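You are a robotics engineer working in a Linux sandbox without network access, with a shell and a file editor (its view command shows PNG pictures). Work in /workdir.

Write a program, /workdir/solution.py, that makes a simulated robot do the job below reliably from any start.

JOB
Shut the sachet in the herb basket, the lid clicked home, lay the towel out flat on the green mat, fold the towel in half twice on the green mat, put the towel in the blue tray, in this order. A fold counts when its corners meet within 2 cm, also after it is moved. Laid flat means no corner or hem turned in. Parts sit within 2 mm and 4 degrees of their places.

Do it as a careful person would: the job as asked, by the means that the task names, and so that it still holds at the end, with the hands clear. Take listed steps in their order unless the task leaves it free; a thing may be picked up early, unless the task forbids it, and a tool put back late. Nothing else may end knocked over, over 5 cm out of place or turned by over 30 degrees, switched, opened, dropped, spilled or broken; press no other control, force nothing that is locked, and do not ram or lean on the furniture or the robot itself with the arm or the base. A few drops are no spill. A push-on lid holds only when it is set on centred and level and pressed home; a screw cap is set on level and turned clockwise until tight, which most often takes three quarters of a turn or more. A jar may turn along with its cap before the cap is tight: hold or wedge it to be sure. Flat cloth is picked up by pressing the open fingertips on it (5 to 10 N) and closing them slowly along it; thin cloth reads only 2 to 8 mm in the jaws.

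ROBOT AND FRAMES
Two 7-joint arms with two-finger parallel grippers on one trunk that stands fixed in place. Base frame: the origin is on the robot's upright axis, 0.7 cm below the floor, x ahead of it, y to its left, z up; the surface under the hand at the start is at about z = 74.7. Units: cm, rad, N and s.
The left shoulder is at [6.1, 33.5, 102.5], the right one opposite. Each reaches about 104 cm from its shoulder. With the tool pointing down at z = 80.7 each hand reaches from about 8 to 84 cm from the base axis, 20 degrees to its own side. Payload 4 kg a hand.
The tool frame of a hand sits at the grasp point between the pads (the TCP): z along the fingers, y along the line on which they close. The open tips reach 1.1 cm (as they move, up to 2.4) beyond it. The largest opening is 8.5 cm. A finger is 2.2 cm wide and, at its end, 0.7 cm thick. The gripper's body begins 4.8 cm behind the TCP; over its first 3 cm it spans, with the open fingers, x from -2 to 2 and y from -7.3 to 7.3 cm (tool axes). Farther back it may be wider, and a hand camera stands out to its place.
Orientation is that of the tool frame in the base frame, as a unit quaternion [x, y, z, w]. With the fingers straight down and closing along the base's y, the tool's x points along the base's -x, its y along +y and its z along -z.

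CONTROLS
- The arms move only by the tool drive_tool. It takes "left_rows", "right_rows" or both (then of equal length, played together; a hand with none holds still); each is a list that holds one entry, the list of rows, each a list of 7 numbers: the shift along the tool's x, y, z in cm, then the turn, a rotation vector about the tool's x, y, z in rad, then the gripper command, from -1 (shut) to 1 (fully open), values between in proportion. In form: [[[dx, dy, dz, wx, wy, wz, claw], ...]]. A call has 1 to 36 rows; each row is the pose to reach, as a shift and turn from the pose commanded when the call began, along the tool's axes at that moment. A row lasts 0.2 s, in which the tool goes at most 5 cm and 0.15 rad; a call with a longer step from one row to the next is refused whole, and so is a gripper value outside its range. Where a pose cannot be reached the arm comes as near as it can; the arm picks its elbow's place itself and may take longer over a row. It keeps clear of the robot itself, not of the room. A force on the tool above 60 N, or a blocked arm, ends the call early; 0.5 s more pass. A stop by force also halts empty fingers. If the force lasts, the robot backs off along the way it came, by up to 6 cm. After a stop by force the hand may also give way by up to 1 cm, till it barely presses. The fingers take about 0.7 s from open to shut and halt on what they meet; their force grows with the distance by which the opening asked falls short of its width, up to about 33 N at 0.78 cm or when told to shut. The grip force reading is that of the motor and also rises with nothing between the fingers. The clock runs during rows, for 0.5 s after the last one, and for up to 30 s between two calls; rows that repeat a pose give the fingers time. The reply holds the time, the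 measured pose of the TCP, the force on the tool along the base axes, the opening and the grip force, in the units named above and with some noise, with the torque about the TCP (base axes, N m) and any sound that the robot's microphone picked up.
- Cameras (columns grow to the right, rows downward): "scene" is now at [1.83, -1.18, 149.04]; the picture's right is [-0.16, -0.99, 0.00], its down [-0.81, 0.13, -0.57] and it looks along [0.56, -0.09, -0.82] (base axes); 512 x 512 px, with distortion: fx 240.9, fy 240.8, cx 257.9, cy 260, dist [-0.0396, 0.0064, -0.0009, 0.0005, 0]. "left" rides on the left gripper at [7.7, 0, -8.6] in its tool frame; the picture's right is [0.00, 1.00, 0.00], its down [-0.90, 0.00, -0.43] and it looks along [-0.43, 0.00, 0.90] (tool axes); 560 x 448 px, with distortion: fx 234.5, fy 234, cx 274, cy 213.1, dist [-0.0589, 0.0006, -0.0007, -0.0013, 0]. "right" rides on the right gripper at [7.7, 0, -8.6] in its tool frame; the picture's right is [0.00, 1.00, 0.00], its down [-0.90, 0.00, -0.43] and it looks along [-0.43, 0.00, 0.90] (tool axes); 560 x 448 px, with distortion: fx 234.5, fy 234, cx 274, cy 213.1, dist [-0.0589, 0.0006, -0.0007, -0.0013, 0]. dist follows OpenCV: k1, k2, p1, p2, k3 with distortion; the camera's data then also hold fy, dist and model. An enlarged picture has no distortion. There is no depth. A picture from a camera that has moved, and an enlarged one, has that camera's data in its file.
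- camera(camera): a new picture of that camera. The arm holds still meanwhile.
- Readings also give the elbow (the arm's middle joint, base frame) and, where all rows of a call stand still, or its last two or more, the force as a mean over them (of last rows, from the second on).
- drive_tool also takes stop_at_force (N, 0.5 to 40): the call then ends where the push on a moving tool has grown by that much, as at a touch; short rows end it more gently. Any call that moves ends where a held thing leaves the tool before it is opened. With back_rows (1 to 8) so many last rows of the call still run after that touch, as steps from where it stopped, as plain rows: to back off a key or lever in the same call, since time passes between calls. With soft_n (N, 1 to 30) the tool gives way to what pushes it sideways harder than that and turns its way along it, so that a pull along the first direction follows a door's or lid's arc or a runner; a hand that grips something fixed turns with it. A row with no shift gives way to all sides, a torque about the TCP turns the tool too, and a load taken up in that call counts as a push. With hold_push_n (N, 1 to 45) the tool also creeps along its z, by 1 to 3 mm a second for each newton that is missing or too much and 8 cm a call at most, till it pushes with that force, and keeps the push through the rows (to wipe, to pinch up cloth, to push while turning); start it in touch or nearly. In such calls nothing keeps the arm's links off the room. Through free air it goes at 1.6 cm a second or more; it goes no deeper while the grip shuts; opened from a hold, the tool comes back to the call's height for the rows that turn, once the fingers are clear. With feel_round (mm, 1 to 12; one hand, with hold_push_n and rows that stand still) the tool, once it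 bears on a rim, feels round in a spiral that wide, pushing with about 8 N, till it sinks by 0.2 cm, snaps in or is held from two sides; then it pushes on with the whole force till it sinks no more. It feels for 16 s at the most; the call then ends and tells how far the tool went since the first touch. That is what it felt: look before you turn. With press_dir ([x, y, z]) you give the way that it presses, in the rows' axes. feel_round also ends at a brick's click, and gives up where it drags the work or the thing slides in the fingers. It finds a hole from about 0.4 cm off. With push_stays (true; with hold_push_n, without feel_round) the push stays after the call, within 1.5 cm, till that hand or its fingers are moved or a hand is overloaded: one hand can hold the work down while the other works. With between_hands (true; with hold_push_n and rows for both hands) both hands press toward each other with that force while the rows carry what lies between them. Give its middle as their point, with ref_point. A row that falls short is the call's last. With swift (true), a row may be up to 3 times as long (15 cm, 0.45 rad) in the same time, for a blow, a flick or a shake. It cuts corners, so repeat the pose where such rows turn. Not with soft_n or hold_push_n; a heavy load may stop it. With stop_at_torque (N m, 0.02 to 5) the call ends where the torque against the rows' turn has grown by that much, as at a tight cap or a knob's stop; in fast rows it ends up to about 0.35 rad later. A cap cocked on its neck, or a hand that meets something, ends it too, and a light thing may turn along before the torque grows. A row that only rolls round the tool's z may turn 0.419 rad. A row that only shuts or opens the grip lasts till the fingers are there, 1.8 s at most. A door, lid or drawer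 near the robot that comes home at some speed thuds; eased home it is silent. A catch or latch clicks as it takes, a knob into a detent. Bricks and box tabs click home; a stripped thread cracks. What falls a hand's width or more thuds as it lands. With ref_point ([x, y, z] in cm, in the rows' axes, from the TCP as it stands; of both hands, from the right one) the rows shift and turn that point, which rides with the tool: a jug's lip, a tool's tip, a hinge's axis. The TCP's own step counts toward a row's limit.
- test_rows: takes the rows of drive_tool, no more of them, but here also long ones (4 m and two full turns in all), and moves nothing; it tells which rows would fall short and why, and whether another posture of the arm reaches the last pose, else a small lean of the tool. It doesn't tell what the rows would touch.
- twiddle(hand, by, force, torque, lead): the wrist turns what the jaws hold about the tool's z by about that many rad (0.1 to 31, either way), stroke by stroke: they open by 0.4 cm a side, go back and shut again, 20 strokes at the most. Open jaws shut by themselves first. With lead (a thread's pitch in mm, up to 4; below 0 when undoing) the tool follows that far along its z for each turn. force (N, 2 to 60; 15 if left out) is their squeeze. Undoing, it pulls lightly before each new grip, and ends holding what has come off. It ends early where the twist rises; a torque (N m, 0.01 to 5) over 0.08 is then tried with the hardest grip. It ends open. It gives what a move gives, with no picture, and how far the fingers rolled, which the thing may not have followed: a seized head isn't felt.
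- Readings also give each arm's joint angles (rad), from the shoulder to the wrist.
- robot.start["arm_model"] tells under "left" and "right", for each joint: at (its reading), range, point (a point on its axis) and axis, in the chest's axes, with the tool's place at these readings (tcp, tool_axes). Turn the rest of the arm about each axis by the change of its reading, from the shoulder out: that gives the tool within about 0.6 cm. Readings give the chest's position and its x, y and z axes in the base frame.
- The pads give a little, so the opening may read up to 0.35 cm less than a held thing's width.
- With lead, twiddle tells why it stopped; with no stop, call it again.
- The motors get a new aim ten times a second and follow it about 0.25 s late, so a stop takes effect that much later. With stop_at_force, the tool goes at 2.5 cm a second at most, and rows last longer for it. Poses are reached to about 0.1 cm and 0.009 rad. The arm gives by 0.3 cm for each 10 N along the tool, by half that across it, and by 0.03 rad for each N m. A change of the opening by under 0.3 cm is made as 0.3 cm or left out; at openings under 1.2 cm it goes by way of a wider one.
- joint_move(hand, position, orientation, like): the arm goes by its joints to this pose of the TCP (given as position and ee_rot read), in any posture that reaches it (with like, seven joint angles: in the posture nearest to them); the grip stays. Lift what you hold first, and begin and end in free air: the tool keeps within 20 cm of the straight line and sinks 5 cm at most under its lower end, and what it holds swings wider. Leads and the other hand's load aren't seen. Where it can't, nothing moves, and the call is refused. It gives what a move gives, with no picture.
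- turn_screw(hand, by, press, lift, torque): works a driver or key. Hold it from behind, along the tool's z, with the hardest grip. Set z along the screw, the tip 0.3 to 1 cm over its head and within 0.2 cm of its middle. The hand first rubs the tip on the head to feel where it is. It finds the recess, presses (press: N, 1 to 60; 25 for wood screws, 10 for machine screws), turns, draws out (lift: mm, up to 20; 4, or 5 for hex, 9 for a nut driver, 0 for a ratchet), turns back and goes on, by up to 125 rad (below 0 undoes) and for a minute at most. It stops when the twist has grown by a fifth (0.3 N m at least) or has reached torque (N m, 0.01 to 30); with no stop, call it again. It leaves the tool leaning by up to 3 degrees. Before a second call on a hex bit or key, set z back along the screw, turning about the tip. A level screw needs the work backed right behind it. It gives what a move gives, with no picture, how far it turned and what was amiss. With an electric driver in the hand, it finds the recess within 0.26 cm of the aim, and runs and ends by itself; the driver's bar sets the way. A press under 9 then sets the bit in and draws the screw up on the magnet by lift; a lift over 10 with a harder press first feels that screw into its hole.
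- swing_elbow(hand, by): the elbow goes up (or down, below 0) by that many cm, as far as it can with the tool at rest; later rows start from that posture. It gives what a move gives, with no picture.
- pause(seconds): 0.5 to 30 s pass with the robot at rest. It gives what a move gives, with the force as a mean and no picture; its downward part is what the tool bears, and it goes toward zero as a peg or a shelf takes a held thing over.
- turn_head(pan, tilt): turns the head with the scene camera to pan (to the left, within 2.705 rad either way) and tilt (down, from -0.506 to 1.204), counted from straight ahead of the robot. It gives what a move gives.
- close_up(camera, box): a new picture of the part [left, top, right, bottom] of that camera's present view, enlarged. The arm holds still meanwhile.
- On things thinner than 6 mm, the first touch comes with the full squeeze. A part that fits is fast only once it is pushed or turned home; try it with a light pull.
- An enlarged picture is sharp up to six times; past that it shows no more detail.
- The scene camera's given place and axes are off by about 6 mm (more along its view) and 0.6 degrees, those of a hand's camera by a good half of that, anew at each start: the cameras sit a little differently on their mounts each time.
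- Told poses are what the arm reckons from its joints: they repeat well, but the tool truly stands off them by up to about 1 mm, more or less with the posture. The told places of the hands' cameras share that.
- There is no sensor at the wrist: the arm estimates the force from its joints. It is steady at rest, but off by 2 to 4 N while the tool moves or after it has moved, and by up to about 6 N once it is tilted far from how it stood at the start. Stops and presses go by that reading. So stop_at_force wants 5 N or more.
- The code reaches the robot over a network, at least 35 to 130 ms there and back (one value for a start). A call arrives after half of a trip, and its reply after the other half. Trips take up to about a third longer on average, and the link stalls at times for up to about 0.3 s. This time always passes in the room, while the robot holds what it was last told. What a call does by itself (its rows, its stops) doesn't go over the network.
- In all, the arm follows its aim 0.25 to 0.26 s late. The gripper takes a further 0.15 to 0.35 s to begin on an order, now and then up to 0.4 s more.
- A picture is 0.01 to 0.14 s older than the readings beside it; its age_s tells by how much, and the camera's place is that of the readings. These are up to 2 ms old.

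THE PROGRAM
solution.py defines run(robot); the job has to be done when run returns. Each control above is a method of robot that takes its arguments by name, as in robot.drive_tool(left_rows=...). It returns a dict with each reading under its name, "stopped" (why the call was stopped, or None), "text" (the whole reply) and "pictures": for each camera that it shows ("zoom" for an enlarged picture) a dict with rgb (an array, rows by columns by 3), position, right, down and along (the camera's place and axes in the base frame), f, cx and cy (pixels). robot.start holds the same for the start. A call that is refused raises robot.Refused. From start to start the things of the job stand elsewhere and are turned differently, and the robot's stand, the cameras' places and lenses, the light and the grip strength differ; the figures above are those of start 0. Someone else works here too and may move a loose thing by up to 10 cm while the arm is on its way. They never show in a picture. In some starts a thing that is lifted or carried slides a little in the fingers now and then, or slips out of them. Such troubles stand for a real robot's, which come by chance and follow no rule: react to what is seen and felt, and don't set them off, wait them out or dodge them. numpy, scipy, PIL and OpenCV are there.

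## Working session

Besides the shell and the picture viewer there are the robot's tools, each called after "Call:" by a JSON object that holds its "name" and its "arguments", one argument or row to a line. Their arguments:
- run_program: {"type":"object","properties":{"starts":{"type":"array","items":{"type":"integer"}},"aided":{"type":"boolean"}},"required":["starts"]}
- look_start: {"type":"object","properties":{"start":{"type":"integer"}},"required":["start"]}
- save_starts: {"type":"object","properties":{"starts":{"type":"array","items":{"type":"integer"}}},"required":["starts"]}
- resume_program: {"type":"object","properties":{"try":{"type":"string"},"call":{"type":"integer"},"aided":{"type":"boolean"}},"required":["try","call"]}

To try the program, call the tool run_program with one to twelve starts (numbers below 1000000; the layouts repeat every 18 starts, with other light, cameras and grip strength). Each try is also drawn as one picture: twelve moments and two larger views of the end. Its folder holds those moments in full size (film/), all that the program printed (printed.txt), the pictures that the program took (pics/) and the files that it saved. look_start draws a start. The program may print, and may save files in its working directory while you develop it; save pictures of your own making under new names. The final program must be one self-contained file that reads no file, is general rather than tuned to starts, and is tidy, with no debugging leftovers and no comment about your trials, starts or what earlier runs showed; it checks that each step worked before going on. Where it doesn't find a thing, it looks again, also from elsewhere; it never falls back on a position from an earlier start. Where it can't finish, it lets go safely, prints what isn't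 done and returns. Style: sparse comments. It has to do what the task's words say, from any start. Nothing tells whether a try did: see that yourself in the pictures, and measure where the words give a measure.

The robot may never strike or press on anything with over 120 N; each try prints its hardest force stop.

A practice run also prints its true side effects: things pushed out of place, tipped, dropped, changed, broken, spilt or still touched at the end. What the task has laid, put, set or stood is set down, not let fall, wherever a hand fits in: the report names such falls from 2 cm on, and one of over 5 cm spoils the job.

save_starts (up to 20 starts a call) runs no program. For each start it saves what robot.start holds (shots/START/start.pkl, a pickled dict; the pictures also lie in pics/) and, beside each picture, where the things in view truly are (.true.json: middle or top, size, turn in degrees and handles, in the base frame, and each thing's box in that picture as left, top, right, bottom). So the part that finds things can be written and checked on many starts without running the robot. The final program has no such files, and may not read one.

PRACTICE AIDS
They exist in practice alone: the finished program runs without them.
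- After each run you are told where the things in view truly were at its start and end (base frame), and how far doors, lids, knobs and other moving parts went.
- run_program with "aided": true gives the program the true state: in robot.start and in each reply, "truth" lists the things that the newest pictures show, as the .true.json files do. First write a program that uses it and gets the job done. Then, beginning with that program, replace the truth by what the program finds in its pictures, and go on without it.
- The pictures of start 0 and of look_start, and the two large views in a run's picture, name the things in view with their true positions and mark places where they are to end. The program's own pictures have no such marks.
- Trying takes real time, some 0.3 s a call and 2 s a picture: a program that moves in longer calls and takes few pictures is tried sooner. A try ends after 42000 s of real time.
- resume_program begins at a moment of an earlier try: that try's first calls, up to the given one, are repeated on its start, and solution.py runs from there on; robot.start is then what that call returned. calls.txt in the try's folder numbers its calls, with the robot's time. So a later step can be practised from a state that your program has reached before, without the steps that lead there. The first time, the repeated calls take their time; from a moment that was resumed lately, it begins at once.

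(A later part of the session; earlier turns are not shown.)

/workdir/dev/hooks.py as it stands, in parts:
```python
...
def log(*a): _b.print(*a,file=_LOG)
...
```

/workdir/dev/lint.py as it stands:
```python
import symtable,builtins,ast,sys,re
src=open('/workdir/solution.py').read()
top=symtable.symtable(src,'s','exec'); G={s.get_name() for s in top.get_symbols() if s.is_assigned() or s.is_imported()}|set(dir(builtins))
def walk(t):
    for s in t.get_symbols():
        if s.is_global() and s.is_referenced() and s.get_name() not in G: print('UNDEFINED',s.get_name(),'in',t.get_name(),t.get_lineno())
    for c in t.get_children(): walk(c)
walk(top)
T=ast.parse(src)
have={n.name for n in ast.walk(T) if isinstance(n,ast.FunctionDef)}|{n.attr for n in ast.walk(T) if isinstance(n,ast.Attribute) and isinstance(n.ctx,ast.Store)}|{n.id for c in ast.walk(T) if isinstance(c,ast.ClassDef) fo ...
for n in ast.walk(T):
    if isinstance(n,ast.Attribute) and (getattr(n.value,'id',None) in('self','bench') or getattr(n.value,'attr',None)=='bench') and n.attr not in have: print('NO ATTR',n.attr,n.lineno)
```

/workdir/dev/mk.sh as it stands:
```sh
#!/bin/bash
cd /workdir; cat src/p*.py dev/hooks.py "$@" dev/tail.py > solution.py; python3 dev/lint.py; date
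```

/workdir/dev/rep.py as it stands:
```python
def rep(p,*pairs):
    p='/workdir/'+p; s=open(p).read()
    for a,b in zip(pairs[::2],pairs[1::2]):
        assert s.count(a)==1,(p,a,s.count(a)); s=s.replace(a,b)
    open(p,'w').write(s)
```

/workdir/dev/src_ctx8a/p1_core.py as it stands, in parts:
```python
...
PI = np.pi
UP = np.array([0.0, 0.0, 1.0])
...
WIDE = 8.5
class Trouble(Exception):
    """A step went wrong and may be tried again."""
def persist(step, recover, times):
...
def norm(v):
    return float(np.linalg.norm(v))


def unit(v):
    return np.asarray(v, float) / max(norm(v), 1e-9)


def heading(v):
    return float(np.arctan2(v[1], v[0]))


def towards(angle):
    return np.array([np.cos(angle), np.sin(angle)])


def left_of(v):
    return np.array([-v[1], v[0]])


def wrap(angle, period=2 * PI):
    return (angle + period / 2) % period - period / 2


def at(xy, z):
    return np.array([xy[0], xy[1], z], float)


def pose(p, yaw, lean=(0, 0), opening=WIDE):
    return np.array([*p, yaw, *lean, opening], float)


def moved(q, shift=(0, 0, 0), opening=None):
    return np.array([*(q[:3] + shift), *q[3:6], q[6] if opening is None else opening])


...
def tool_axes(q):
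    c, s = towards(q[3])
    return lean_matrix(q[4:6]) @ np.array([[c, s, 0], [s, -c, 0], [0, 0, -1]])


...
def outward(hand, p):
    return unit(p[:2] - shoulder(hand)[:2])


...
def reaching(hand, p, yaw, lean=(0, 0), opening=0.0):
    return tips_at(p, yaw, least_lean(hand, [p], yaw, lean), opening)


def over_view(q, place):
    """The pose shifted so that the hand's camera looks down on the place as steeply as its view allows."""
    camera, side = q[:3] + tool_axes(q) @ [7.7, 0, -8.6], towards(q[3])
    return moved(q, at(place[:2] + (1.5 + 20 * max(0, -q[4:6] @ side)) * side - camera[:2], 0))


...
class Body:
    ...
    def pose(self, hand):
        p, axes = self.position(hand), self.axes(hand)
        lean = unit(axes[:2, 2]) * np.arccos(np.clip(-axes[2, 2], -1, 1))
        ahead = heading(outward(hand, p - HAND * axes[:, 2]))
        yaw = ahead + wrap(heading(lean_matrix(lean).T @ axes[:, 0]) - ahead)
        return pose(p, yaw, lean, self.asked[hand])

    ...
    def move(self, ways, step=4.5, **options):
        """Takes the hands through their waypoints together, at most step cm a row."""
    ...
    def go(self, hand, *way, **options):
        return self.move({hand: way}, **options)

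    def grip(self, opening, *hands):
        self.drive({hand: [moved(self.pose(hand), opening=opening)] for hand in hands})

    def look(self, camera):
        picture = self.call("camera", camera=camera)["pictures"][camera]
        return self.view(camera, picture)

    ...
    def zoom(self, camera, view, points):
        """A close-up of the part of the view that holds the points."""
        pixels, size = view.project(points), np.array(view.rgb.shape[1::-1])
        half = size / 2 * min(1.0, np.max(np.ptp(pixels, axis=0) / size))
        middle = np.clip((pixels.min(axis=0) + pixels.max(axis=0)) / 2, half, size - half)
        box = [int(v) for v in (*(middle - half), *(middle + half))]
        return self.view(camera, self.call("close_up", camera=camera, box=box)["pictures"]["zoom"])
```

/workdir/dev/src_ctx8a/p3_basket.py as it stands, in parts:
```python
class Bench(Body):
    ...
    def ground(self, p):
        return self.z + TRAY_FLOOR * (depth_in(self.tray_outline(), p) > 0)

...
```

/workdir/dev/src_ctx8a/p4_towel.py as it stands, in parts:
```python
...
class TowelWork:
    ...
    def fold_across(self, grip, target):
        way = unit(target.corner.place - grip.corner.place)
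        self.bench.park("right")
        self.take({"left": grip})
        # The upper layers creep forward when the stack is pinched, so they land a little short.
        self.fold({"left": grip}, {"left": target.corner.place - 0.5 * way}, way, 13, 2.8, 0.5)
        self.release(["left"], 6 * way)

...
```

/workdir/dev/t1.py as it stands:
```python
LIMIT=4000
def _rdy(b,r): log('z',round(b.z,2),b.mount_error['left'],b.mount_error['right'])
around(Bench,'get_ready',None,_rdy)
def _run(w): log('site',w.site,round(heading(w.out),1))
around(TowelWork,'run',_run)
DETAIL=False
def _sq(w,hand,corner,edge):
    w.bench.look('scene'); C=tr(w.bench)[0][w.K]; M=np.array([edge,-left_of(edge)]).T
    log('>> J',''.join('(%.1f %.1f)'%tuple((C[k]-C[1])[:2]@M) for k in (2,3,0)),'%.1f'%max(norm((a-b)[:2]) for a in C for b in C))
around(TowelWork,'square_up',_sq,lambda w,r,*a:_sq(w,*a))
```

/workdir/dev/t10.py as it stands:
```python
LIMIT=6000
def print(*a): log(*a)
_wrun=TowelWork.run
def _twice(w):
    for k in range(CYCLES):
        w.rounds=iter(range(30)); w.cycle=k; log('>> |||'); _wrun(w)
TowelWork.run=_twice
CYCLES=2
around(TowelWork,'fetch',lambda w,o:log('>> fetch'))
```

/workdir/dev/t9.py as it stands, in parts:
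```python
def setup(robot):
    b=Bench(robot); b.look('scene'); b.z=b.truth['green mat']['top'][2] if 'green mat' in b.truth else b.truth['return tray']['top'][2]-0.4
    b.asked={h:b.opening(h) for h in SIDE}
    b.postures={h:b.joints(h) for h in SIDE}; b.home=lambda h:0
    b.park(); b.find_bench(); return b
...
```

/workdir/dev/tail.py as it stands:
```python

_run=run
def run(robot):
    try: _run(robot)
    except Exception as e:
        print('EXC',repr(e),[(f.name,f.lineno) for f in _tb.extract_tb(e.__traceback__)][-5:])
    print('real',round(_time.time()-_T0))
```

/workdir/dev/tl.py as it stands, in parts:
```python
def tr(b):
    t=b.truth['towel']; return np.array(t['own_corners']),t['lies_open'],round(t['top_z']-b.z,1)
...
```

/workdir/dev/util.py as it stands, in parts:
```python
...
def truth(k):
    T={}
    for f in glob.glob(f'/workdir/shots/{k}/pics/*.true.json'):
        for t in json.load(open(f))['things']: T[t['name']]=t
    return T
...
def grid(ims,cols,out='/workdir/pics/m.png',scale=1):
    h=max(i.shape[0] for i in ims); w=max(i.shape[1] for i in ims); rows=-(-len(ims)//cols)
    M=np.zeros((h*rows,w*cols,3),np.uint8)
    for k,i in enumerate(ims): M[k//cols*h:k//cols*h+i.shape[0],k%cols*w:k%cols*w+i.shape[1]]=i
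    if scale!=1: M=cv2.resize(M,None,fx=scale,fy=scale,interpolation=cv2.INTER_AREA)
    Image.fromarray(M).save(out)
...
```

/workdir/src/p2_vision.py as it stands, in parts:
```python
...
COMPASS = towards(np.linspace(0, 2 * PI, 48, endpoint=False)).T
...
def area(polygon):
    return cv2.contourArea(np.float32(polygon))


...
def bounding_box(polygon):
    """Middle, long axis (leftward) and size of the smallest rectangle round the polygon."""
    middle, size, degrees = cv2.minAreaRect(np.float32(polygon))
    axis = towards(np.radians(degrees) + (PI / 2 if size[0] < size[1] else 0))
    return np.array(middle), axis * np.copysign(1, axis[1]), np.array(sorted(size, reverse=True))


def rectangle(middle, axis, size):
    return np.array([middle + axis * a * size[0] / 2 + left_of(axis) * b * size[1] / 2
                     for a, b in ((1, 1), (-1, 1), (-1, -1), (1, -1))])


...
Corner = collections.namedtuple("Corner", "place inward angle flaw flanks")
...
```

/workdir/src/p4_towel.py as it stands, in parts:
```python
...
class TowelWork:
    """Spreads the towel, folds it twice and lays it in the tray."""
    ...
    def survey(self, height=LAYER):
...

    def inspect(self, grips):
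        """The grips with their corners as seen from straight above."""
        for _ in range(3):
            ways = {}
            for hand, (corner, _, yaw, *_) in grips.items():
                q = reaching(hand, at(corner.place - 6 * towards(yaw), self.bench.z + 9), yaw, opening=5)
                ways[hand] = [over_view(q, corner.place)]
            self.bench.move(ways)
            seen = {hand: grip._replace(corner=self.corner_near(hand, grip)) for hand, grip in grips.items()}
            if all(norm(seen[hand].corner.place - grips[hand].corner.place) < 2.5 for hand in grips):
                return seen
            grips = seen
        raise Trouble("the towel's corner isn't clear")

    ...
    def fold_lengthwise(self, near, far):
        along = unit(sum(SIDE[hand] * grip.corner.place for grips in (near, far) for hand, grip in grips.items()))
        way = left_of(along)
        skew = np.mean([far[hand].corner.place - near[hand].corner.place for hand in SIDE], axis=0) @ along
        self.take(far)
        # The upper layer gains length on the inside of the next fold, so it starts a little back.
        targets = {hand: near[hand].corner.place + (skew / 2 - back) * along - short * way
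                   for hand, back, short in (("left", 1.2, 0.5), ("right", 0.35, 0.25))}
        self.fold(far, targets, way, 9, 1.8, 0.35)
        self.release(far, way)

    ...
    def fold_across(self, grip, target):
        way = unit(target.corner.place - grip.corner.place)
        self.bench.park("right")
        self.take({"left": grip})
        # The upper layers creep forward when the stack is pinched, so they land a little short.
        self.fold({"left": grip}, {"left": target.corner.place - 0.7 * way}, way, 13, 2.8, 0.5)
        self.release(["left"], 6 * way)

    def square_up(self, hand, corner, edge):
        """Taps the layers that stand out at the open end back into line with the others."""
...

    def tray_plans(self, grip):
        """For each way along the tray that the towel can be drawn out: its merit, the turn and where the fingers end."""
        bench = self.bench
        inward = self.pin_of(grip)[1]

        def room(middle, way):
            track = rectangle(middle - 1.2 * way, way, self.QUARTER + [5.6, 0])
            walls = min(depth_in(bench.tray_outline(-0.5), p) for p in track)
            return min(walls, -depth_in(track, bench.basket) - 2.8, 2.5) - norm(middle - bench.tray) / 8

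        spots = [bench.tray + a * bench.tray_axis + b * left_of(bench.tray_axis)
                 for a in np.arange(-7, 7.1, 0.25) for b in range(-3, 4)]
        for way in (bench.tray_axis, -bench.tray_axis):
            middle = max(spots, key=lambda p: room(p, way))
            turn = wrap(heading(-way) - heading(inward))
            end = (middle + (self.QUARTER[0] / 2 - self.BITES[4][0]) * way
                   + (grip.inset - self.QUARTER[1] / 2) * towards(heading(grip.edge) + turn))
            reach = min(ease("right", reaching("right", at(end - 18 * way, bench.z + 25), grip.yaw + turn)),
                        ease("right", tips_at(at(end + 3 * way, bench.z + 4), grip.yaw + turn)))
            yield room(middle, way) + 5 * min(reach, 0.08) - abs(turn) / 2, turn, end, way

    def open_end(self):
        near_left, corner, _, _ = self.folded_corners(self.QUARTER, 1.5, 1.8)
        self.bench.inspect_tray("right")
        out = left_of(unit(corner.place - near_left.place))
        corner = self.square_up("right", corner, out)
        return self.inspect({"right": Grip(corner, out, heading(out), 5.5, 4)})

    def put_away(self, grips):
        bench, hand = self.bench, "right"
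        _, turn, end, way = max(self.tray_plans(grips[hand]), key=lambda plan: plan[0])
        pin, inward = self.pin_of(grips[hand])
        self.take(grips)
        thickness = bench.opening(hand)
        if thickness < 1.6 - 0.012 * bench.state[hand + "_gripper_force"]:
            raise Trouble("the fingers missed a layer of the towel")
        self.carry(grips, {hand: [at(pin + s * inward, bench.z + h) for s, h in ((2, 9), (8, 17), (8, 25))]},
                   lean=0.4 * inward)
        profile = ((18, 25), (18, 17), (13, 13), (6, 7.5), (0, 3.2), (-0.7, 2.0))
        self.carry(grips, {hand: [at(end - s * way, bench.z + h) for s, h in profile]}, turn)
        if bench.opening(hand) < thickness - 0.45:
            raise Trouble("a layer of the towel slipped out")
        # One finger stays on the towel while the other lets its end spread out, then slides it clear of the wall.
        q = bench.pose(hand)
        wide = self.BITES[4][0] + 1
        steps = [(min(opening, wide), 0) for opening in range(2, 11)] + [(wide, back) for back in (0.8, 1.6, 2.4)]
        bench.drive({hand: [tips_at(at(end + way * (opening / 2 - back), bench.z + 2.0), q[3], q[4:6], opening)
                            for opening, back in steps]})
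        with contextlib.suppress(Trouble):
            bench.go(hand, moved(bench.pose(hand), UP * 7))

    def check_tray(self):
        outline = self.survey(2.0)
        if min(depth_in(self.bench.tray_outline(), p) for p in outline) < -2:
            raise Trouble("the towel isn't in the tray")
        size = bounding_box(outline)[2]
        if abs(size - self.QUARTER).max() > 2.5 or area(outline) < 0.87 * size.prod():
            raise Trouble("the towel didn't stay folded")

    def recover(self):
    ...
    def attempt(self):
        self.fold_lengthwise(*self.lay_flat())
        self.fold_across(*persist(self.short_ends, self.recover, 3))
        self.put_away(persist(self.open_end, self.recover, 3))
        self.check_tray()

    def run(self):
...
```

```bash
cd /workdir && for s in 100 101 102 103 104 105 106 107 108 109 110 111; do echo $s $(tail -1 runs/070_start$s/calls.txt); done; cat > dev/t11.py <<'E'
import json
def run(robot):
    b=setup(robot); b.look('scene'); C=tr(b)[0]; mid=np.array(b.truth['towel']['centre'][:2]); print(C-[0,0,b.z]); log('z',round(b.z,2))
    w=TowelWork(b); o=w.survey(2.0); box=rectangle(*bounding_box(o)); k=int(np.linalg.norm(box-C.mean(0)[:2],axis=1).argmin())
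    p=box[k]; a,c=(unit(p-box[(k+j)%4]) for j in (1,-1)); d=unit(a+c); hand='right'
    json.dump(dict(p=p.tolist(),a=a.tolist(),c=c.tolist()),open('corner.json','w'))
    for off in (7,13):
        yaw=heading(outward(hand,p))
        q=reaching(hand,at(p+d*off,b.z+8.5),yaw,opening=WIDE)
        ahead=yaw; yaw=ahead+np.clip(wrap(heading(d)-ahead),-2.2,2.2)
        q=reaching(hand,at(p+d*off-7.7*towards(yaw),b.z+8.5),yaw,opening=WIDE)
        cam=q[:3]+tool_axes(q)@[7.7,0,-8.6]; q=moved(q,at(p+d*off-cam[:2],0))
        b.go(hand,moved(q,UP*8),q); v=b.look(hand)
        b.zoom(hand,v,[at(p-2*d,b.z+1.3)+dd for dd in itertools.product((-4,4),(-4,4),(0,))])
E
dev/mk.sh dev/tl.py dev/t1.py dev/t9.py dev/t11.py
```

```text
100 393 863.4 s close_up
101 157 312.3 s close_up
102 193 387.3 s close_up
103 304 637.6 s close_up
104 186 364.9 s close_up
105 164 322.2 s close_up
106 203 404.7 s close_up
107 320 651.3 s close_up
108 177 356.6 s close_up
109 210 435.7 s close_up
110 168 335.3 s close_up
111 167 352.3 s close_up
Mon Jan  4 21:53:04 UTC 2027
```

Call:
{"name": "resume_program", "arguments": {
  "try": "070_start110",
  "call": 168,
  "aided": true
}}

```text
start 110: the program ran to its end; ended at 340 s after 11 calls; force stops 0; side effects: none; picture: runs/071_start110/film.png
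truly, at the start (base frame, cm): herb sachet middle [55.7, -39.2, 76.6], turned -91.0 degrees; basket lid middle [55.6, -31.4, 76.4], turned -91.0 degrees; towel middle [41.4, 19.9, 76.8], its own corners [[53.0, 18.3, 75.0], [46.6, 11.0, 74.9], [43.9, 13.1, 77.5], [40.5, 34.1, 74.9]], 27% lying open; green mat top [61.2, -12.0, 74.6], turned -91.0 degrees; return tray top [42.7, -38.6, 75.0], turned -91.0 degrees; herb basket middle [55.7, -46.6, 77.2], turned -91.0 degrees; blue tray middle [42.7, -38.6, 76.4], turned -91.0 degrees
truly, at the end (base frame, cm): herb sachet middle [56.0, -46.9, 77.0], turned -89.0 degrees; basket lid middle [56.0, -46.8, 80.0], turned -91.0 degrees; towel middle [39.7, -36.3, 76.2], its own corners [[46.8, -44.5, 77.3], [49.4, -43.0, 76.3], [49.0, -43.4, 75.8], [48.2, -42.9, 75.3]], 26% lying open; green mat top [61.2, -12.0, 74.6], turned -91.0 degrees; return tray top [42.7, -38.7, 75.0], turned -91.0 degrees; herb basket middle [56.0, -46.8, 77.2], turned -91.0 degrees; blue tray middle [42.7, -38.7, 76.4], turned -91.0 degrees; torn diaphragm middle [66.8, -80.2, 75.6], turned -91.0 degrees
[[ 46.8 -44.5   2.7]
 [ 49.4 -43.    1.7]
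 [ 49.  -43.4   1.2]
 [ 48.2 -42.9   0.7]]
real 953
```

```bash
cd /workdir && ls runs/071_start110/pics/*.png; cat dev/last.py dev/util.py; cat runs/071_start110/log.txt | cut -c1-200 | tail; python3 - <<'E'
import sys,glob; sys.path.insert(0,'dev')
from util import *
from PIL import Image
f=sorted(glob.glob('runs/071_start110/pics/*.png'))[-5:]
grid([np.array(Image.open(p).convert('RGB').resize((560,448))) for p in f],3)
E
```

```text
runs/071_start110/pics/203_zoom.png
runs/071_start110/pics/204_scene.png
runs/071_start110/pics/205_scene.png
runs/071_start110/pics/206_scene.png
runs/071_start110/pics/207_scene.png
runs/071_start110/pics/208_zoom.png
runs/071_start110/pics/210_right.png
runs/071_start110/pics/211_zoom.png
runs/071_start110/pics/213_right.png
runs/071_start110/pics/214_zoom.png
import glob,cv2,numpy as np,os,sys
run=sys.argv[1]; idx=[int(k) for k in sys.argv[2].split(',')]; rows=[]
for s in sys.argv[3:]:
    fs=sorted(glob.glob(f'runs/{run}_start{s}/pics/*.png'),key=lambda p:int(os.path.basename(p).split('_')[0]))
    ims=[]
    for k in idx:
        im=cv2.imread(fs[k])
        if im.shape[1]==560: im=im[:270,130:430]
        im=cv2.resize(im,(400,380)); cv2.putText(im,s+' '+os.path.basename(fs[k]),(2,16),0,0.5,(255,255,255),1); ims.append(im)
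    rows.append(np.hstack(ims))
cv2.imwrite('pics/m.png',np.vstack(rows))
import json,pickle,glob,sys,os,numpy as np,cv2
from PIL import Image
np.set_printoptions(precision=2,suppress=True,linewidth=200)
def lib():
    g={}
    exec('\n'.join(open(f).read() for f in sorted(glob.glob('/workdir/src/p*.py'))),g)
    return g
def truth(k):
    T={}
    for f in glob.glob(f'/workdir/shots/{k}/pics/*.true.json'):
        for t in json.load(open(f))['things']: T[t['name']]=t
    return T
def start(k): return pickle.load(open(f'/workdir/shots/{k}/start.pkl','rb'))
def loadpic(f):
    j=json.load(open(f[:-4]+'.json')); j['rgb']=np.array(Image.open(f).convert('RGB')); return j
def grid(ims,cols,out='/workdir/pics/m.png',scale=1):
    h=max(i.shape[0] for i in ims); w=max(i.shape[1] for i in ims); rows=-(-len(ims)//cols)
    M=np.zeros((h*rows,w*cols,3),np.uint8)
    for k,i in enumerate(ims): M[k//cols*h:k//cols*h+i.shape[0],k%cols*w:k%cols*w+i.shape[1]]=i
    if scale!=1: M=cv2.resize(M,None,fx=scale,fy=scale,interpolation=cv2.INTER_AREA)
    Image.fromarray(M).save(out)
def toolpose(v):
    a=np.radians(25.5); r,d,l=v.axes
    x=-np.sin(a)*l-np.cos(a)*d; z=np.cos(a)*l-np.sin(a)*d
    R=np.array([x,r,z]).T
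    return v.origin-R@[7.7,0,-8.6],R
z 74.6
#4 camera scene ([[46.8, -44.5, 77.3], [49.4, -43.0, 76.3], [49.0, -43.4, 75.8], [48.2, -42.9, 75.3]], 0.26, 78.4)
#5 close_up scene ([[46.8, -44.5, 77.3], [49.4, -43.0, 76.3], [49.0, -43.4, 75.8], [48.2, -42.9, 75.3]], 0.26, 78.4)
#6 t=338.1 | R [49.65, -43.83, 84.14] F[2.4, -1.0, 1.2] o=8.48 g=0.0
#7 camera right ([[46.8, -44.5, 77.3], [49.4, -43.0, 76.3], [49.0, -43.4, 75.8], [48.2, -42.9, 75.3]], 0.26, 78.4)
#8 close_up right ([[46.8, -44.5, 77.3], [49.4, -43.0, 76.3], [49.0, -43.4, 75.8], [48.2, -42.9, 75.3]], 0.26, 78.4)
#9 t=339.8 | R [53.36, -48.49, 84.18] F[0.0, -1.2, -0.3] o=8.48 g=0.0
#10 camera right ([[46.8, -44.5, 77.3], [49.4, -43.0, 76.3], [49.0, -43.4, 75.8], [48.2, -42.9, 75.3]], 0.26, 78.4)
#11 close_up right ([[46.8, -44.5, 77.3], [49.4, -43.0, 76.3], [49.0, -43.4, 75.8], [48.2, -42.9, 75.3]], 0.26, 78.4)
real 953
```

View /workdir/pics/m.png

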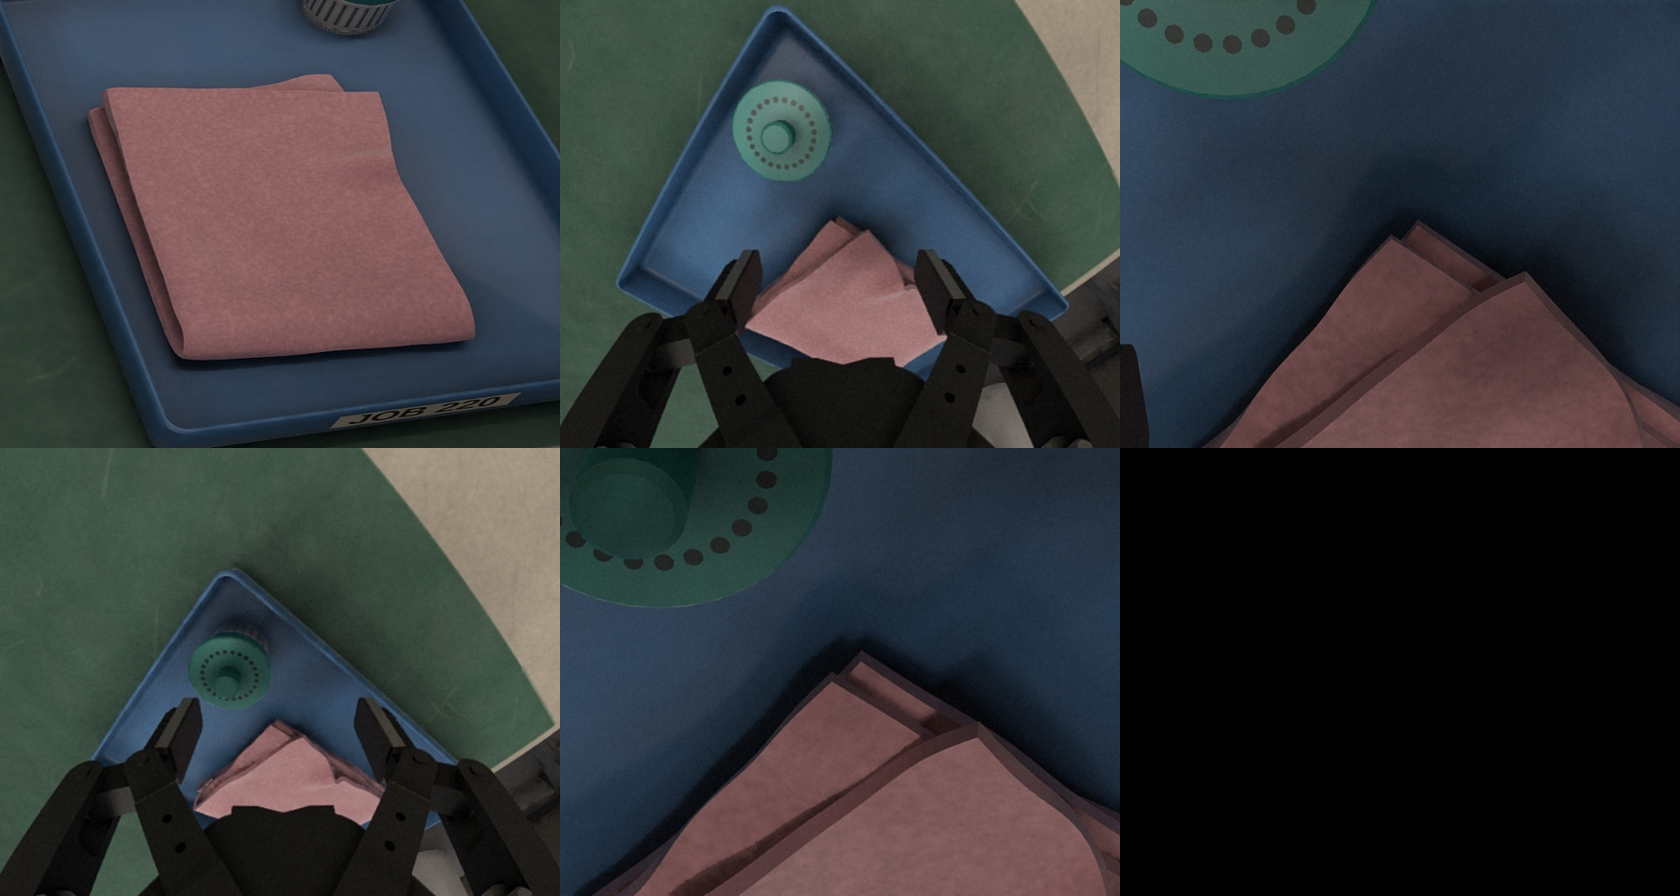

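```bash
cd /workdir && PYTHONPATH=dev python3 - <<'E'
from rep import rep
rep('src/p4_towel.py',
'(("left", 1.2, 0.5), ("right", 0.35, 0.25))','(("left", 1.3, 0.5), ("right", 0.45, 0.35))',
'target.corner.place - 0.7 * way','target.corner.place - 0.5 * way',
'''    def tray_plans(self, grip):''','''    def check_corners(self, corner):
        """Measures how far apart the layers' corners lie: from above, and aslant to see the top layer's edge."""
        bench, hand = self.bench, "right"
        z = bench.ground(corner.place) + 4 * self.LAYER
        ahead = heading(outward(hand, corner.place))
        yaw = ahead + wrap(heading(left_of(corner.inward)) - ahead, PI)
        around = [at(corner.place + 2.5 * corner.inward + 6 * d, z) for d in COMPASS]
        views = []
        for stand in (corner.place - s * corner.inward for s in (0, 8, 12)):
            bench.go(hand, self.lookout(hand, stand, yaw))
            views.append(bench.zoom(hand, bench.look(hand), around))
        self.note(corner, z, views)

    def tray_plans(self, grip):''',
'''    def inspect(self, grips):
        """The grips with their corners as seen from straight above."""
        for _ in range(3):
            ways = {}
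            for hand, (corner, _, yaw, *_) in grips.items():
                q = reaching(hand, at(corner.place - 6 * towards(yaw), self.bench.z + 9), yaw, opening=5)
                ways[hand] = [over_view(q, corner.place)]
            self.bench.move(ways)
''','''    def lookout(self, hand, place, yaw):
        return over_view(reaching(hand, at(place - 6 * towards(yaw), self.bench.z + 9), yaw, opening=5), place)

    def inspect(self, grips):
        """The grips with their corners as seen from straight above."""
        for _ in range(3):
            self.bench.move({hand: [self.lookout(hand, grip.corner.place, grip.yaw)] for hand, grip in grips.items()})
''',
'''        corner = self.square_up("right", corner, out)
''','''        corner = self.square_up("right", corner, out)
        self.check_corners(corner)
''',
'''            bench.go(hand, moved(bench.pose(hand), UP * 7))

    def check_tray(self):
''','''            bench.go(hand, moved(bench.pose(hand), UP * 7))
        return end + self.BITES[4][0] * way - grips[hand].inset * towards(heading(grips[hand].edge) + turn)

    def check_tray(self, open_corner):
''',
'''        size = bounding_box(outline)[2]
        if abs(size - self.QUARTER).max() > 2.5 or area(outline) < 0.87 * size.prod():
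            raise Trouble("the towel didn't stay folded")
''','''        *_, size = box = bounding_box(outline)
        if abs(size - self.QUARTER).max() > 2.5 or area(outline) < 0.87 * size.prod():
            raise Trouble("the towel didn't stay folded")
        place, a, b, _ = sorted(rectangle(*box), key=lambda p: norm(p - open_corner))
        self.check_corners(Corner(place, unit(unit(a - place) + unit(b - place)), PI / 2, 0, None))
''',
'''        self.put_away(persist(self.open_end, self.recover, 3))
        self.check_tray()
''','''        self.check_tray(self.put_away(persist(self.open_end, self.recover, 3)))
''')
E
cat > dev/t12.py <<'E'
import pickle
TowelWork.notes=0
def _note(w,corner,z,views):
    w.notes+=1; C=tr(w.bench)[0]
    pickle.dump(dict(place=corner.place,inward=corner.inward,z=z,C=C[w.K],mat=w.bench.mat,tray=z-w.bench.z>2,views=[v.__dict__ for v in views]),open(f'note{w.notes}.pkl','wb'))
    log('NOTE',w.bench.n,corner.place.round(3).tolist(),corner.inward.round(4).tolist(),round(z,3),C[w.K].tolist(),[v.origin.round(3).tolist() for v in views])
TowelWork.note=_note
E
dev/mk.sh dev/tl.py dev/t1.py dev/t10.py dev/t12.py
```

```text
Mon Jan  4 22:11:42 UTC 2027
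```

Call:
{"name": "run_program", "arguments": {
  "starts": [100,101,102,104,105,106,108,109,110,111,78,81],
  "aided": true
}}

```text
start 100: the program ran to its end; ended at 645 s after 330 calls; force stops 0; side effects: none; picture: runs/072_start100/film.png
truly, at the start (base frame, cm): herb sachet middle [68.1, -17.1, 75.1], turned -79.0 degrees; basket lid middle [66.4, -9.5, 74.8], turned -79.0 degrees; towel middle [49.7, 31.7, 75.3], its own corners [[61.1, 35.8, 73.4], [57.0, 25.4, 73.4], [54.9, 27.5, 75.1], [44.2, 45.5, 73.4]], 26% lying open; green mat top [67.7, 10.6, 73.1], turned -79.0 degrees; return tray top [55.3, -19.4, 73.5], turned -79.0 degrees; blue tray middle [55.3, -19.4, 74.8], turned -79.0 degrees; herb basket middle [69.8, -24.3, 75.7], turned -79.0 degrees
truly, at the end (base frame, cm): basket lid middle [70.0, -23.9, 78.4], turned -78.0 degrees; towel middle [51.0, -18.0, 74.7], its own corners [[61.7, -22.5, 74.9], [61.4, -23.0, 75.8], [61.0, -22.4, 73.8], [61.9, -21.9, 74.0]], 26% lying open; green mat top [67.7, 10.6, 73.1], turned -79.0 degrees; return tray top [55.3, -19.4, 73.5], turned -79.0 degrees

start 101: the program ran to its end; ended at 943 s after 465 calls; force stops 0; side effects: none; picture: runs/072_start101/film.png
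truly, at the start (base frame, cm): herb sachet middle [51.7, -45.1, 76.0], turned -167.0 degrees; basket lid middle [59.3, -43.2, 75.7], turned -167.0 degrees; towel middle [46.3, 14.5, 76.2], its own corners [[56.4, 17.2, 76.1], [52.5, 8.0, 74.2], [53.3, 10.6, 75.1], [37.1, 27.1, 74.3]], 24% lying open; green mat top [61.7, -6.3, 74.0], turned -86.0 degrees; return tray top [49.1, -32.3, 74.4], turned -167.0 degrees; blue tray middle [49.1, -32.3, 75.7], turned -167.0 degrees; herb basket middle [44.5, -46.9, 76.6], turned -167.0 degrees
truly, at the end (base frame, cm): basket lid middle [44.3, -47.0, 79.3], turned -166.0 degrees; towel middle [49.8, -28.2, 75.5], its own corners [[45.6, -38.3, 74.6], [46.0, -39.4, 75.0], [46.0, -39.5, 75.5], [45.9, -39.0, 76.4]], 26% lying open; green mat top [61.7, -6.3, 74.0], turned -86.0 degrees; return tray top [49.1, -32.3, 74.4], turned -167.0 degrees; herb basket middle [44.3, -47.0, 76.6], turned -163.0 degrees; blue tray middle [49.1, -32.3, 75.7], turned -167.0 degrees

start 102: the program ran to its end; ended at 824 s after 420 calls; force stops 0; side effects: none; picture: runs/072_start102/film.png
truly, at the start (base frame, cm): herb sachet middle [56.0, -35.3, 75.2], turned -88.0 degrees; basket lid middle [55.6, -27.5, 75.0], turned -88.0 degrees; towel middle [43.4, 17.4, 75.4], its own corners [[55.0, 16.8, 73.5], [48.9, 9.2, 73.5], [47.0, 11.0, 75.6], [42.7, 30.1, 73.5]], 27% lying open; green mat top [60.1, -7.9, 73.2], turned -88.0 degrees; return tray top [43.0, -35.5, 73.6], turned -88.0 degrees; blue tray middle [43.0, -35.5, 75.0], turned -88.0 degrees; herb basket middle [56.5, -42.7, 75.8], turned -88.0 degrees
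truly, at the end (base frame, cm): basket lid middle [56.7, -42.8, 78.6], turned -88.0 degrees; towel middle [40.2, -32.1, 74.9], its own corners [[31.1, -26.2, 73.9], [30.3, -26.4, 74.4], [30.5, -25.4, 74.7], [30.5, -25.4, 75.6]], 26% lying open; green mat top [60.1, -7.9, 73.2], turned -88.0 degrees; return tray top [43.0, -35.5, 73.6], turned -88.0 degrees; blue tray middle [43.0, -35.5, 75.0], turned -88.0 degrees; herb basket middle [56.7, -42.8, 75.8], turned -88.0 degrees

start 104: the program ran to its end; ended at 1040 s after 510 calls; force stops 0; side effects: none; picture: runs/072_start104/film.png
truly, at the start (base frame, cm): herb sachet middle [60.2, -30.2, 75.7], turned -85.0 degrees; basket lid middle [59.3, -22.4, 75.5], turned -85.0 degrees; towel middle [38.9, 26.6, 75.9], its own corners [[48.9, 31.5, 77.1], [45.5, 20.4, 74.0], [45.3, 23.4, 75.5], [30.2, 37.5, 74.2]], 26% lying open; green mat top [62.9, -2.5, 73.7], turned -85.0 degrees; return tray top [47.2, -31.0, 74.1], turned -85.0 degrees; blue tray middle [47.2, -31.0, 75.5], turned -85.0 degrees; herb basket middle [61.0, -37.5, 76.3], turned -85.0 degrees
truly, at the end (base frame, cm): basket lid middle [61.3, -37.5, 79.1], turned -85.0 degrees; towel middle [44.9, -26.9, 75.3], its own corners [[35.2, -21.4, 75.0], [35.1, -21.5, 74.4], [34.5, -22.4, 76.7], [34.3, -21.2, 75.1]], 25% lying open; green mat top [62.9, -2.5, 73.7], turned -85.0 degrees; return tray top [47.2, -31.0, 74.1], turned -85.0 degrees; blue tray middle [47.2, -31.0, 75.5], turned -85.0 degrees; herb basket middle [61.3, -37.5, 76.3], turned -85.0 degrees

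start 105: the program ran to its end; ended at 915 s after 457 calls; force stops 0; side effects: none; picture: runs/072_start105/film.png
truly, at the start (base frame, cm): herb sachet middle [35.4, -50.6, 75.2], turned 122.0 degrees; basket lid middle [39.7, -57.1, 74.9], turned 122.0 degrees; towel middle [50.2, 9.6, 75.3], its own corners [[61.2, 8.2, 73.5], [55.7, 1.6, 73.5], [52.6, 2.2, 74.7], [49.3, 23.2, 73.5]], 27% lying open; green mat top [62.4, -17.6, 73.2], turned -92.0 degrees; return tray top [46.6, -44.0, 73.6], turned 122.0 degrees; blue tray middle [46.6, -44.0, 74.9], turned 122.0 degrees; herb basket middle [31.3, -44.4, 75.8], turned 122.0 degrees; knurled nut middle [56.2, -91.0, 82.3], turned -92.0 degrees; torn diaphragm middle [67.4, -85.7, 74.2], turned -92.0 degrees
truly, at the end (base frame, cm): basket lid middle [31.4, -44.3, 78.6], turned 122.0 degrees; towel middle [50.8, -44.3, 74.8], its own corners [[39.6, -42.2, 76.1], [38.9, -42.2, 74.6], [39.6, -42.8, 74.4], [39.8, -42.6, 73.9]], 26% lying open; green mat top [62.4, -17.6, 73.2], turned -92.0 degrees; return tray top [46.6, -44.0, 73.6], turned 122.0 degrees; herb basket middle [31.4, -44.3, 75.8], turned 122.0 degrees; blue tray middle [46.6, -44.0, 74.9], turned 122.0 degrees

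start 106: the program ran to its end; ended at 918 s after 452 calls; force stops 0; side effects: none; picture: runs/072_start106/film.png
truly, at the start (base frame, cm): herb sachet middle [72.4, -42.7, 76.7], turned -99.0 degrees; basket lid middle [73.4, -34.9, 76.5], turned -99.0 degrees; towel middle [41.6, 22.2, 77.0], its own corners [[52.9, 23.0, 75.6], [48.4, 14.9, 75.0], [45.6, 15.9, 76.7], [39.1, 34.5, 75.3]], 26% lying open; green mat top [68.4, -7.0, 74.7], turned -81.0 degrees; return tray top [59.6, -40.4, 75.1], turned -99.0 degrees
truly, at the end (base frame, cm): basket lid middle [71.9, -50.2, 80.1], turned -99.0 degrees; towel middle [55.9, -38.0, 76.4], its own corners [[63.6, -46.1, 75.4], [64.9, -45.2, 75.4], [64.9, -45.5, 76.2], [64.7, -45.6, 77.0]], 26% lying open; green mat top [68.4, -7.0, 74.7], turned -81.0 degrees; return tray top [59.6, -40.4, 75.1], turned -99.0 degrees; blue tray middle [59.6, -40.4, 76.5], turned -99.0 degrees

start 108: the program ran to its end; ended at 1060 s after 515 calls; force stops 0; side effects: none; picture: runs/072_start108/film.png
truly, at the start (base frame, cm): herb sachet middle [60.9, -36.9, 75.9], turned -93.0 degrees; basket lid middle [61.1, -29.1, 75.6], turned -93.0 degrees; towel middle [52.4, 12.3, 76.3], its own corners [[62.6, 17.8, 76.9], [58.8, 6.2, 74.2], [58.5, 8.3, 74.8], [40.7, 23.3, 74.2]], 26% lying open; green mat top [67.2, -9.8, 73.9], turned -93.0 degrees; return tray top [48.0, -36.0, 74.3], turned -93.0 degrees; blue tray middle [48.0, -36.0, 75.6], turned -93.0 degrees; herb basket middle [60.8, -44.3, 76.5], turned -93.0 degrees
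truly, at the end (base frame, cm): basket lid middle [61.1, -44.3, 79.2], turned -87.0 degrees; towel middle [44.5, -34.0, 75.5], its own corners [[53.6, -41.3, 74.9], [52.5, -41.6, 74.6], [52.5, -41.8, 76.7], [53.8, -41.4, 75.4]], 26% lying open; green mat top [67.2, -9.8, 73.9], turned -93.0 degrees; return tray top [48.0, -36.0, 74.3], turned -93.0 degrees; blue tray middle [48.0, -36.0, 75.6], turned -93.0 degrees; herb basket middle [61.1, -44.3, 76.5], turned -92.0 degrees

start 109: the program ran to its end; ended at 872 s after 439 calls; force stops 0; side effects: none; picture: runs/072_start109/film.png
truly, at the start (base frame, cm): herb sachet middle [33.9, -28.2, 76.0], turned 101.0 degrees; basket lid middle [35.7, -35.8, 75.8], turned 101.0 degrees; towel middle [43.0, 25.1, 76.1], its own corners [[53.8, 22.5, 74.4], [47.9, 16.4, 74.3], [45.1, 18.1, 75.8], [43.7, 36.5, 74.3]], 27% lying open; green mat top [61.9, -2.4, 74.0], turned -92.0 degrees; return tray top [46.7, -25.9, 74.4], turned 101.0 degrees; herb basket middle [32.3, -21.0, 76.6], turned 101.0 degrees; blue tray middle [46.7, -25.9, 75.8], turned 101.0 degrees
truly, at the end (base frame, cm): basket lid middle [32.4, -20.9, 79.4], turned 101.0 degrees; towel middle [49.9, -27.6, 75.7], its own corners [[39.5, -23.0, 74.8], [38.8, -24.6, 75.1], [38.7, -23.5, 75.6], [38.9, -23.5, 76.2]], 26% lying open; green mat top [61.9, -2.4, 74.0], turned -92.0 degrees; return tray top [46.7, -25.9, 74.4], turned 101.0 degrees; herb basket middle [32.4, -20.9, 76.6], turned 102.0 degrees; blue tray middle [46.7, -25.9, 75.8], turned 101.0 degrees; pump head middle [54.7, -80.0, 80.8], turned -92.0 degrees

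start 110: the program ran to its end; ended at 705 s after 384 calls; force stops 0; side effects: none; picture: runs/072_start110/film.png
truly, at the start (base frame, cm): herb sachet middle [55.7, -39.2, 76.6], turned -91.0 degrees; basket lid middle [55.6, -31.4, 76.4], turned -91.0 degrees; towel middle [41.4, 19.9, 76.8], its own corners [[53.0, 18.3, 75.0], [46.6, 11.0, 74.9], [43.9, 13.1, 77.5], [40.5, 34.1, 74.9]], 27% lying open; green mat top [61.2, -12.0, 74.6], turned -91.0 degrees; return tray top [42.7, -38.6, 75.0], turned -91.0 degrees; herb basket middle [55.7, -46.6, 77.2], turned -91.0 degrees; blue tray middle [42.7, -38.6, 76.4], turned -91.0 degrees
truly, at the end (base frame, cm): basket lid middle [56.0, -46.8, 80.0], turned -91.0 degrees; towel middle [39.8, -36.7, 76.2], its own corners [[48.8, -43.7, 77.7], [49.3, -43.7, 76.2], [49.3, -43.4, 75.7], [48.0, -44.1, 75.3]], 26% lying open; green mat top [61.2, -12.0, 74.6], turned -91.0 degrees; return tray top [42.7, -38.7, 75.0], turned -91.0 degrees; blue tray middle [42.7, -38.7, 76.4], turned -91.0 degrees; herb basket middle [56.0, -46.8, 77.2], turned -91.0 degrees

start 111: the program ran to its end; ended at 1289 s after 637 calls; force stops 0; side effects: none; picture: runs/072_start111/film.png
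truly, at the start (base frame, cm): herb sachet middle [73.7, -30.9, 76.1], turned -76.0 degrees; basket lid middle [71.6, -23.4, 75.8], turned -76.0 degrees; towel middle [51.8, 21.3, 76.2], its own corners [[63.2, 22.2, 74.4], [58.4, 14.3, 74.4], [55.8, 15.3, 76.0], [49.5, 33.4, 74.4]], 27% lying open; green mat top [71.9, -3.2, 74.1], turned -76.0 degrees; return tray top [61.0, -33.8, 74.5], turned -76.0 degrees
truly, at the end (base frame, cm): basket lid middle [76.3, -38.0, 79.4], turned -78.0 degrees; towel middle [57.7, -32.4, 75.7], its own corners [[68.1, -36.2, 74.8], [69.2, -35.2, 74.8], [69.3, -35.6, 75.5], [68.8, -35.8, 76.7]], 26% lying open; green mat top [71.9, -3.2, 74.1], turned -76.0 degrees; return tray top [61.1, -33.8, 74.5], turned -76.0 degrees; blue tray middle [61.1, -33.8, 75.8], turned -76.0 degrees

start 78: the program ran to its end; ended at 950 s after 470 calls; force stops 0; side effects: none; picture: runs/072_start78/film.png
truly, at the start (base frame, cm): herb sachet middle [46.9, -44.9, 75.3], turned 143.0 degrees; basket lid middle [53.3, -49.4, 75.0], turned 143.0 degrees; towel middle [44.7, 14.6, 75.5], its own corners [[56.0, 16.6, 73.6], [50.7, 7.1, 73.6], [49.8, 9.5, 76.7], [41.0, 28.4, 73.6]], 27% lying open; green mat top [67.0, -8.7, 73.3], turned -84.0 degrees; return tray top [54.8, -34.6, 73.7], turned 143.0 degrees; blue tray middle [54.8, -34.6, 75.0], turned 143.0 degrees; herb basket middle [40.8, -40.6, 75.9], turned 143.0 degrees
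truly, at the end (base frame, cm): basket lid middle [41.0, -40.7, 78.7], turned 143.0 degrees; towel middle [58.0, -33.0, 74.9], its own corners [[47.3, -37.4, 76.2], [46.8, -37.0, 74.8], [46.9, -36.5, 74.3], [47.4, -35.7, 74.0]], 27% lying open; green mat top [67.0, -8.7, 73.3], turned -84.0 degrees; return tray top [54.9, -34.6, 73.7], turned 143.0 degrees; herb basket middle [41.0, -40.7, 75.9], turned 143.0 degrees; blue tray middle [54.9, -34.6, 75.0], turned 143.0 degrees

start 81: the program ran to its end; ended at 839 s after 423 calls; force stops 0; side effects: none; picture: runs/072_start81/film.png
truly, at the start (base frame, cm): herb sachet middle [56.3, -37.8, 75.0], turned -93.0 degrees; basket lid middle [56.5, -30.0, 74.8], turned -93.0 degrees; towel middle [41.2, 14.7, 75.3], its own corners [[52.4, 13.2, 73.3], [46.4, 6.3, 73.3], [44.7, 8.3, 75.5], [40.6, 27.6, 73.3]], 26% lying open; green mat top [62.9, -10.9, 73.0], turned -93.0 degrees; return tray top [43.3, -36.7, 73.4], turned -93.0 degrees; herb basket middle [56.0, -45.2, 75.6], turned -93.0 degrees; blue tray middle [43.3, -36.7, 74.8], turned -93.0 degrees
truly, at the end (base frame, cm): basket lid middle [56.2, -45.3, 78.4], turned -93.0 degrees; towel middle [40.5, -34.3, 74.7], its own corners [[49.2, -41.8, 73.8], [50.5, -40.1, 74.1], [50.2, -41.2, 74.4], [50.0, -41.1, 75.1]], 26% lying open; green mat top [62.9, -10.9, 73.0], turned -93.0 degrees; return tray top [43.3, -36.7, 73.4], turned -93.0 degrees; blue tray middle [43.3, -36.7, 74.8], turned -93.0 degrees; herb basket middle [56.2, -45.3, 75.6], turned -93.0 degrees
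```

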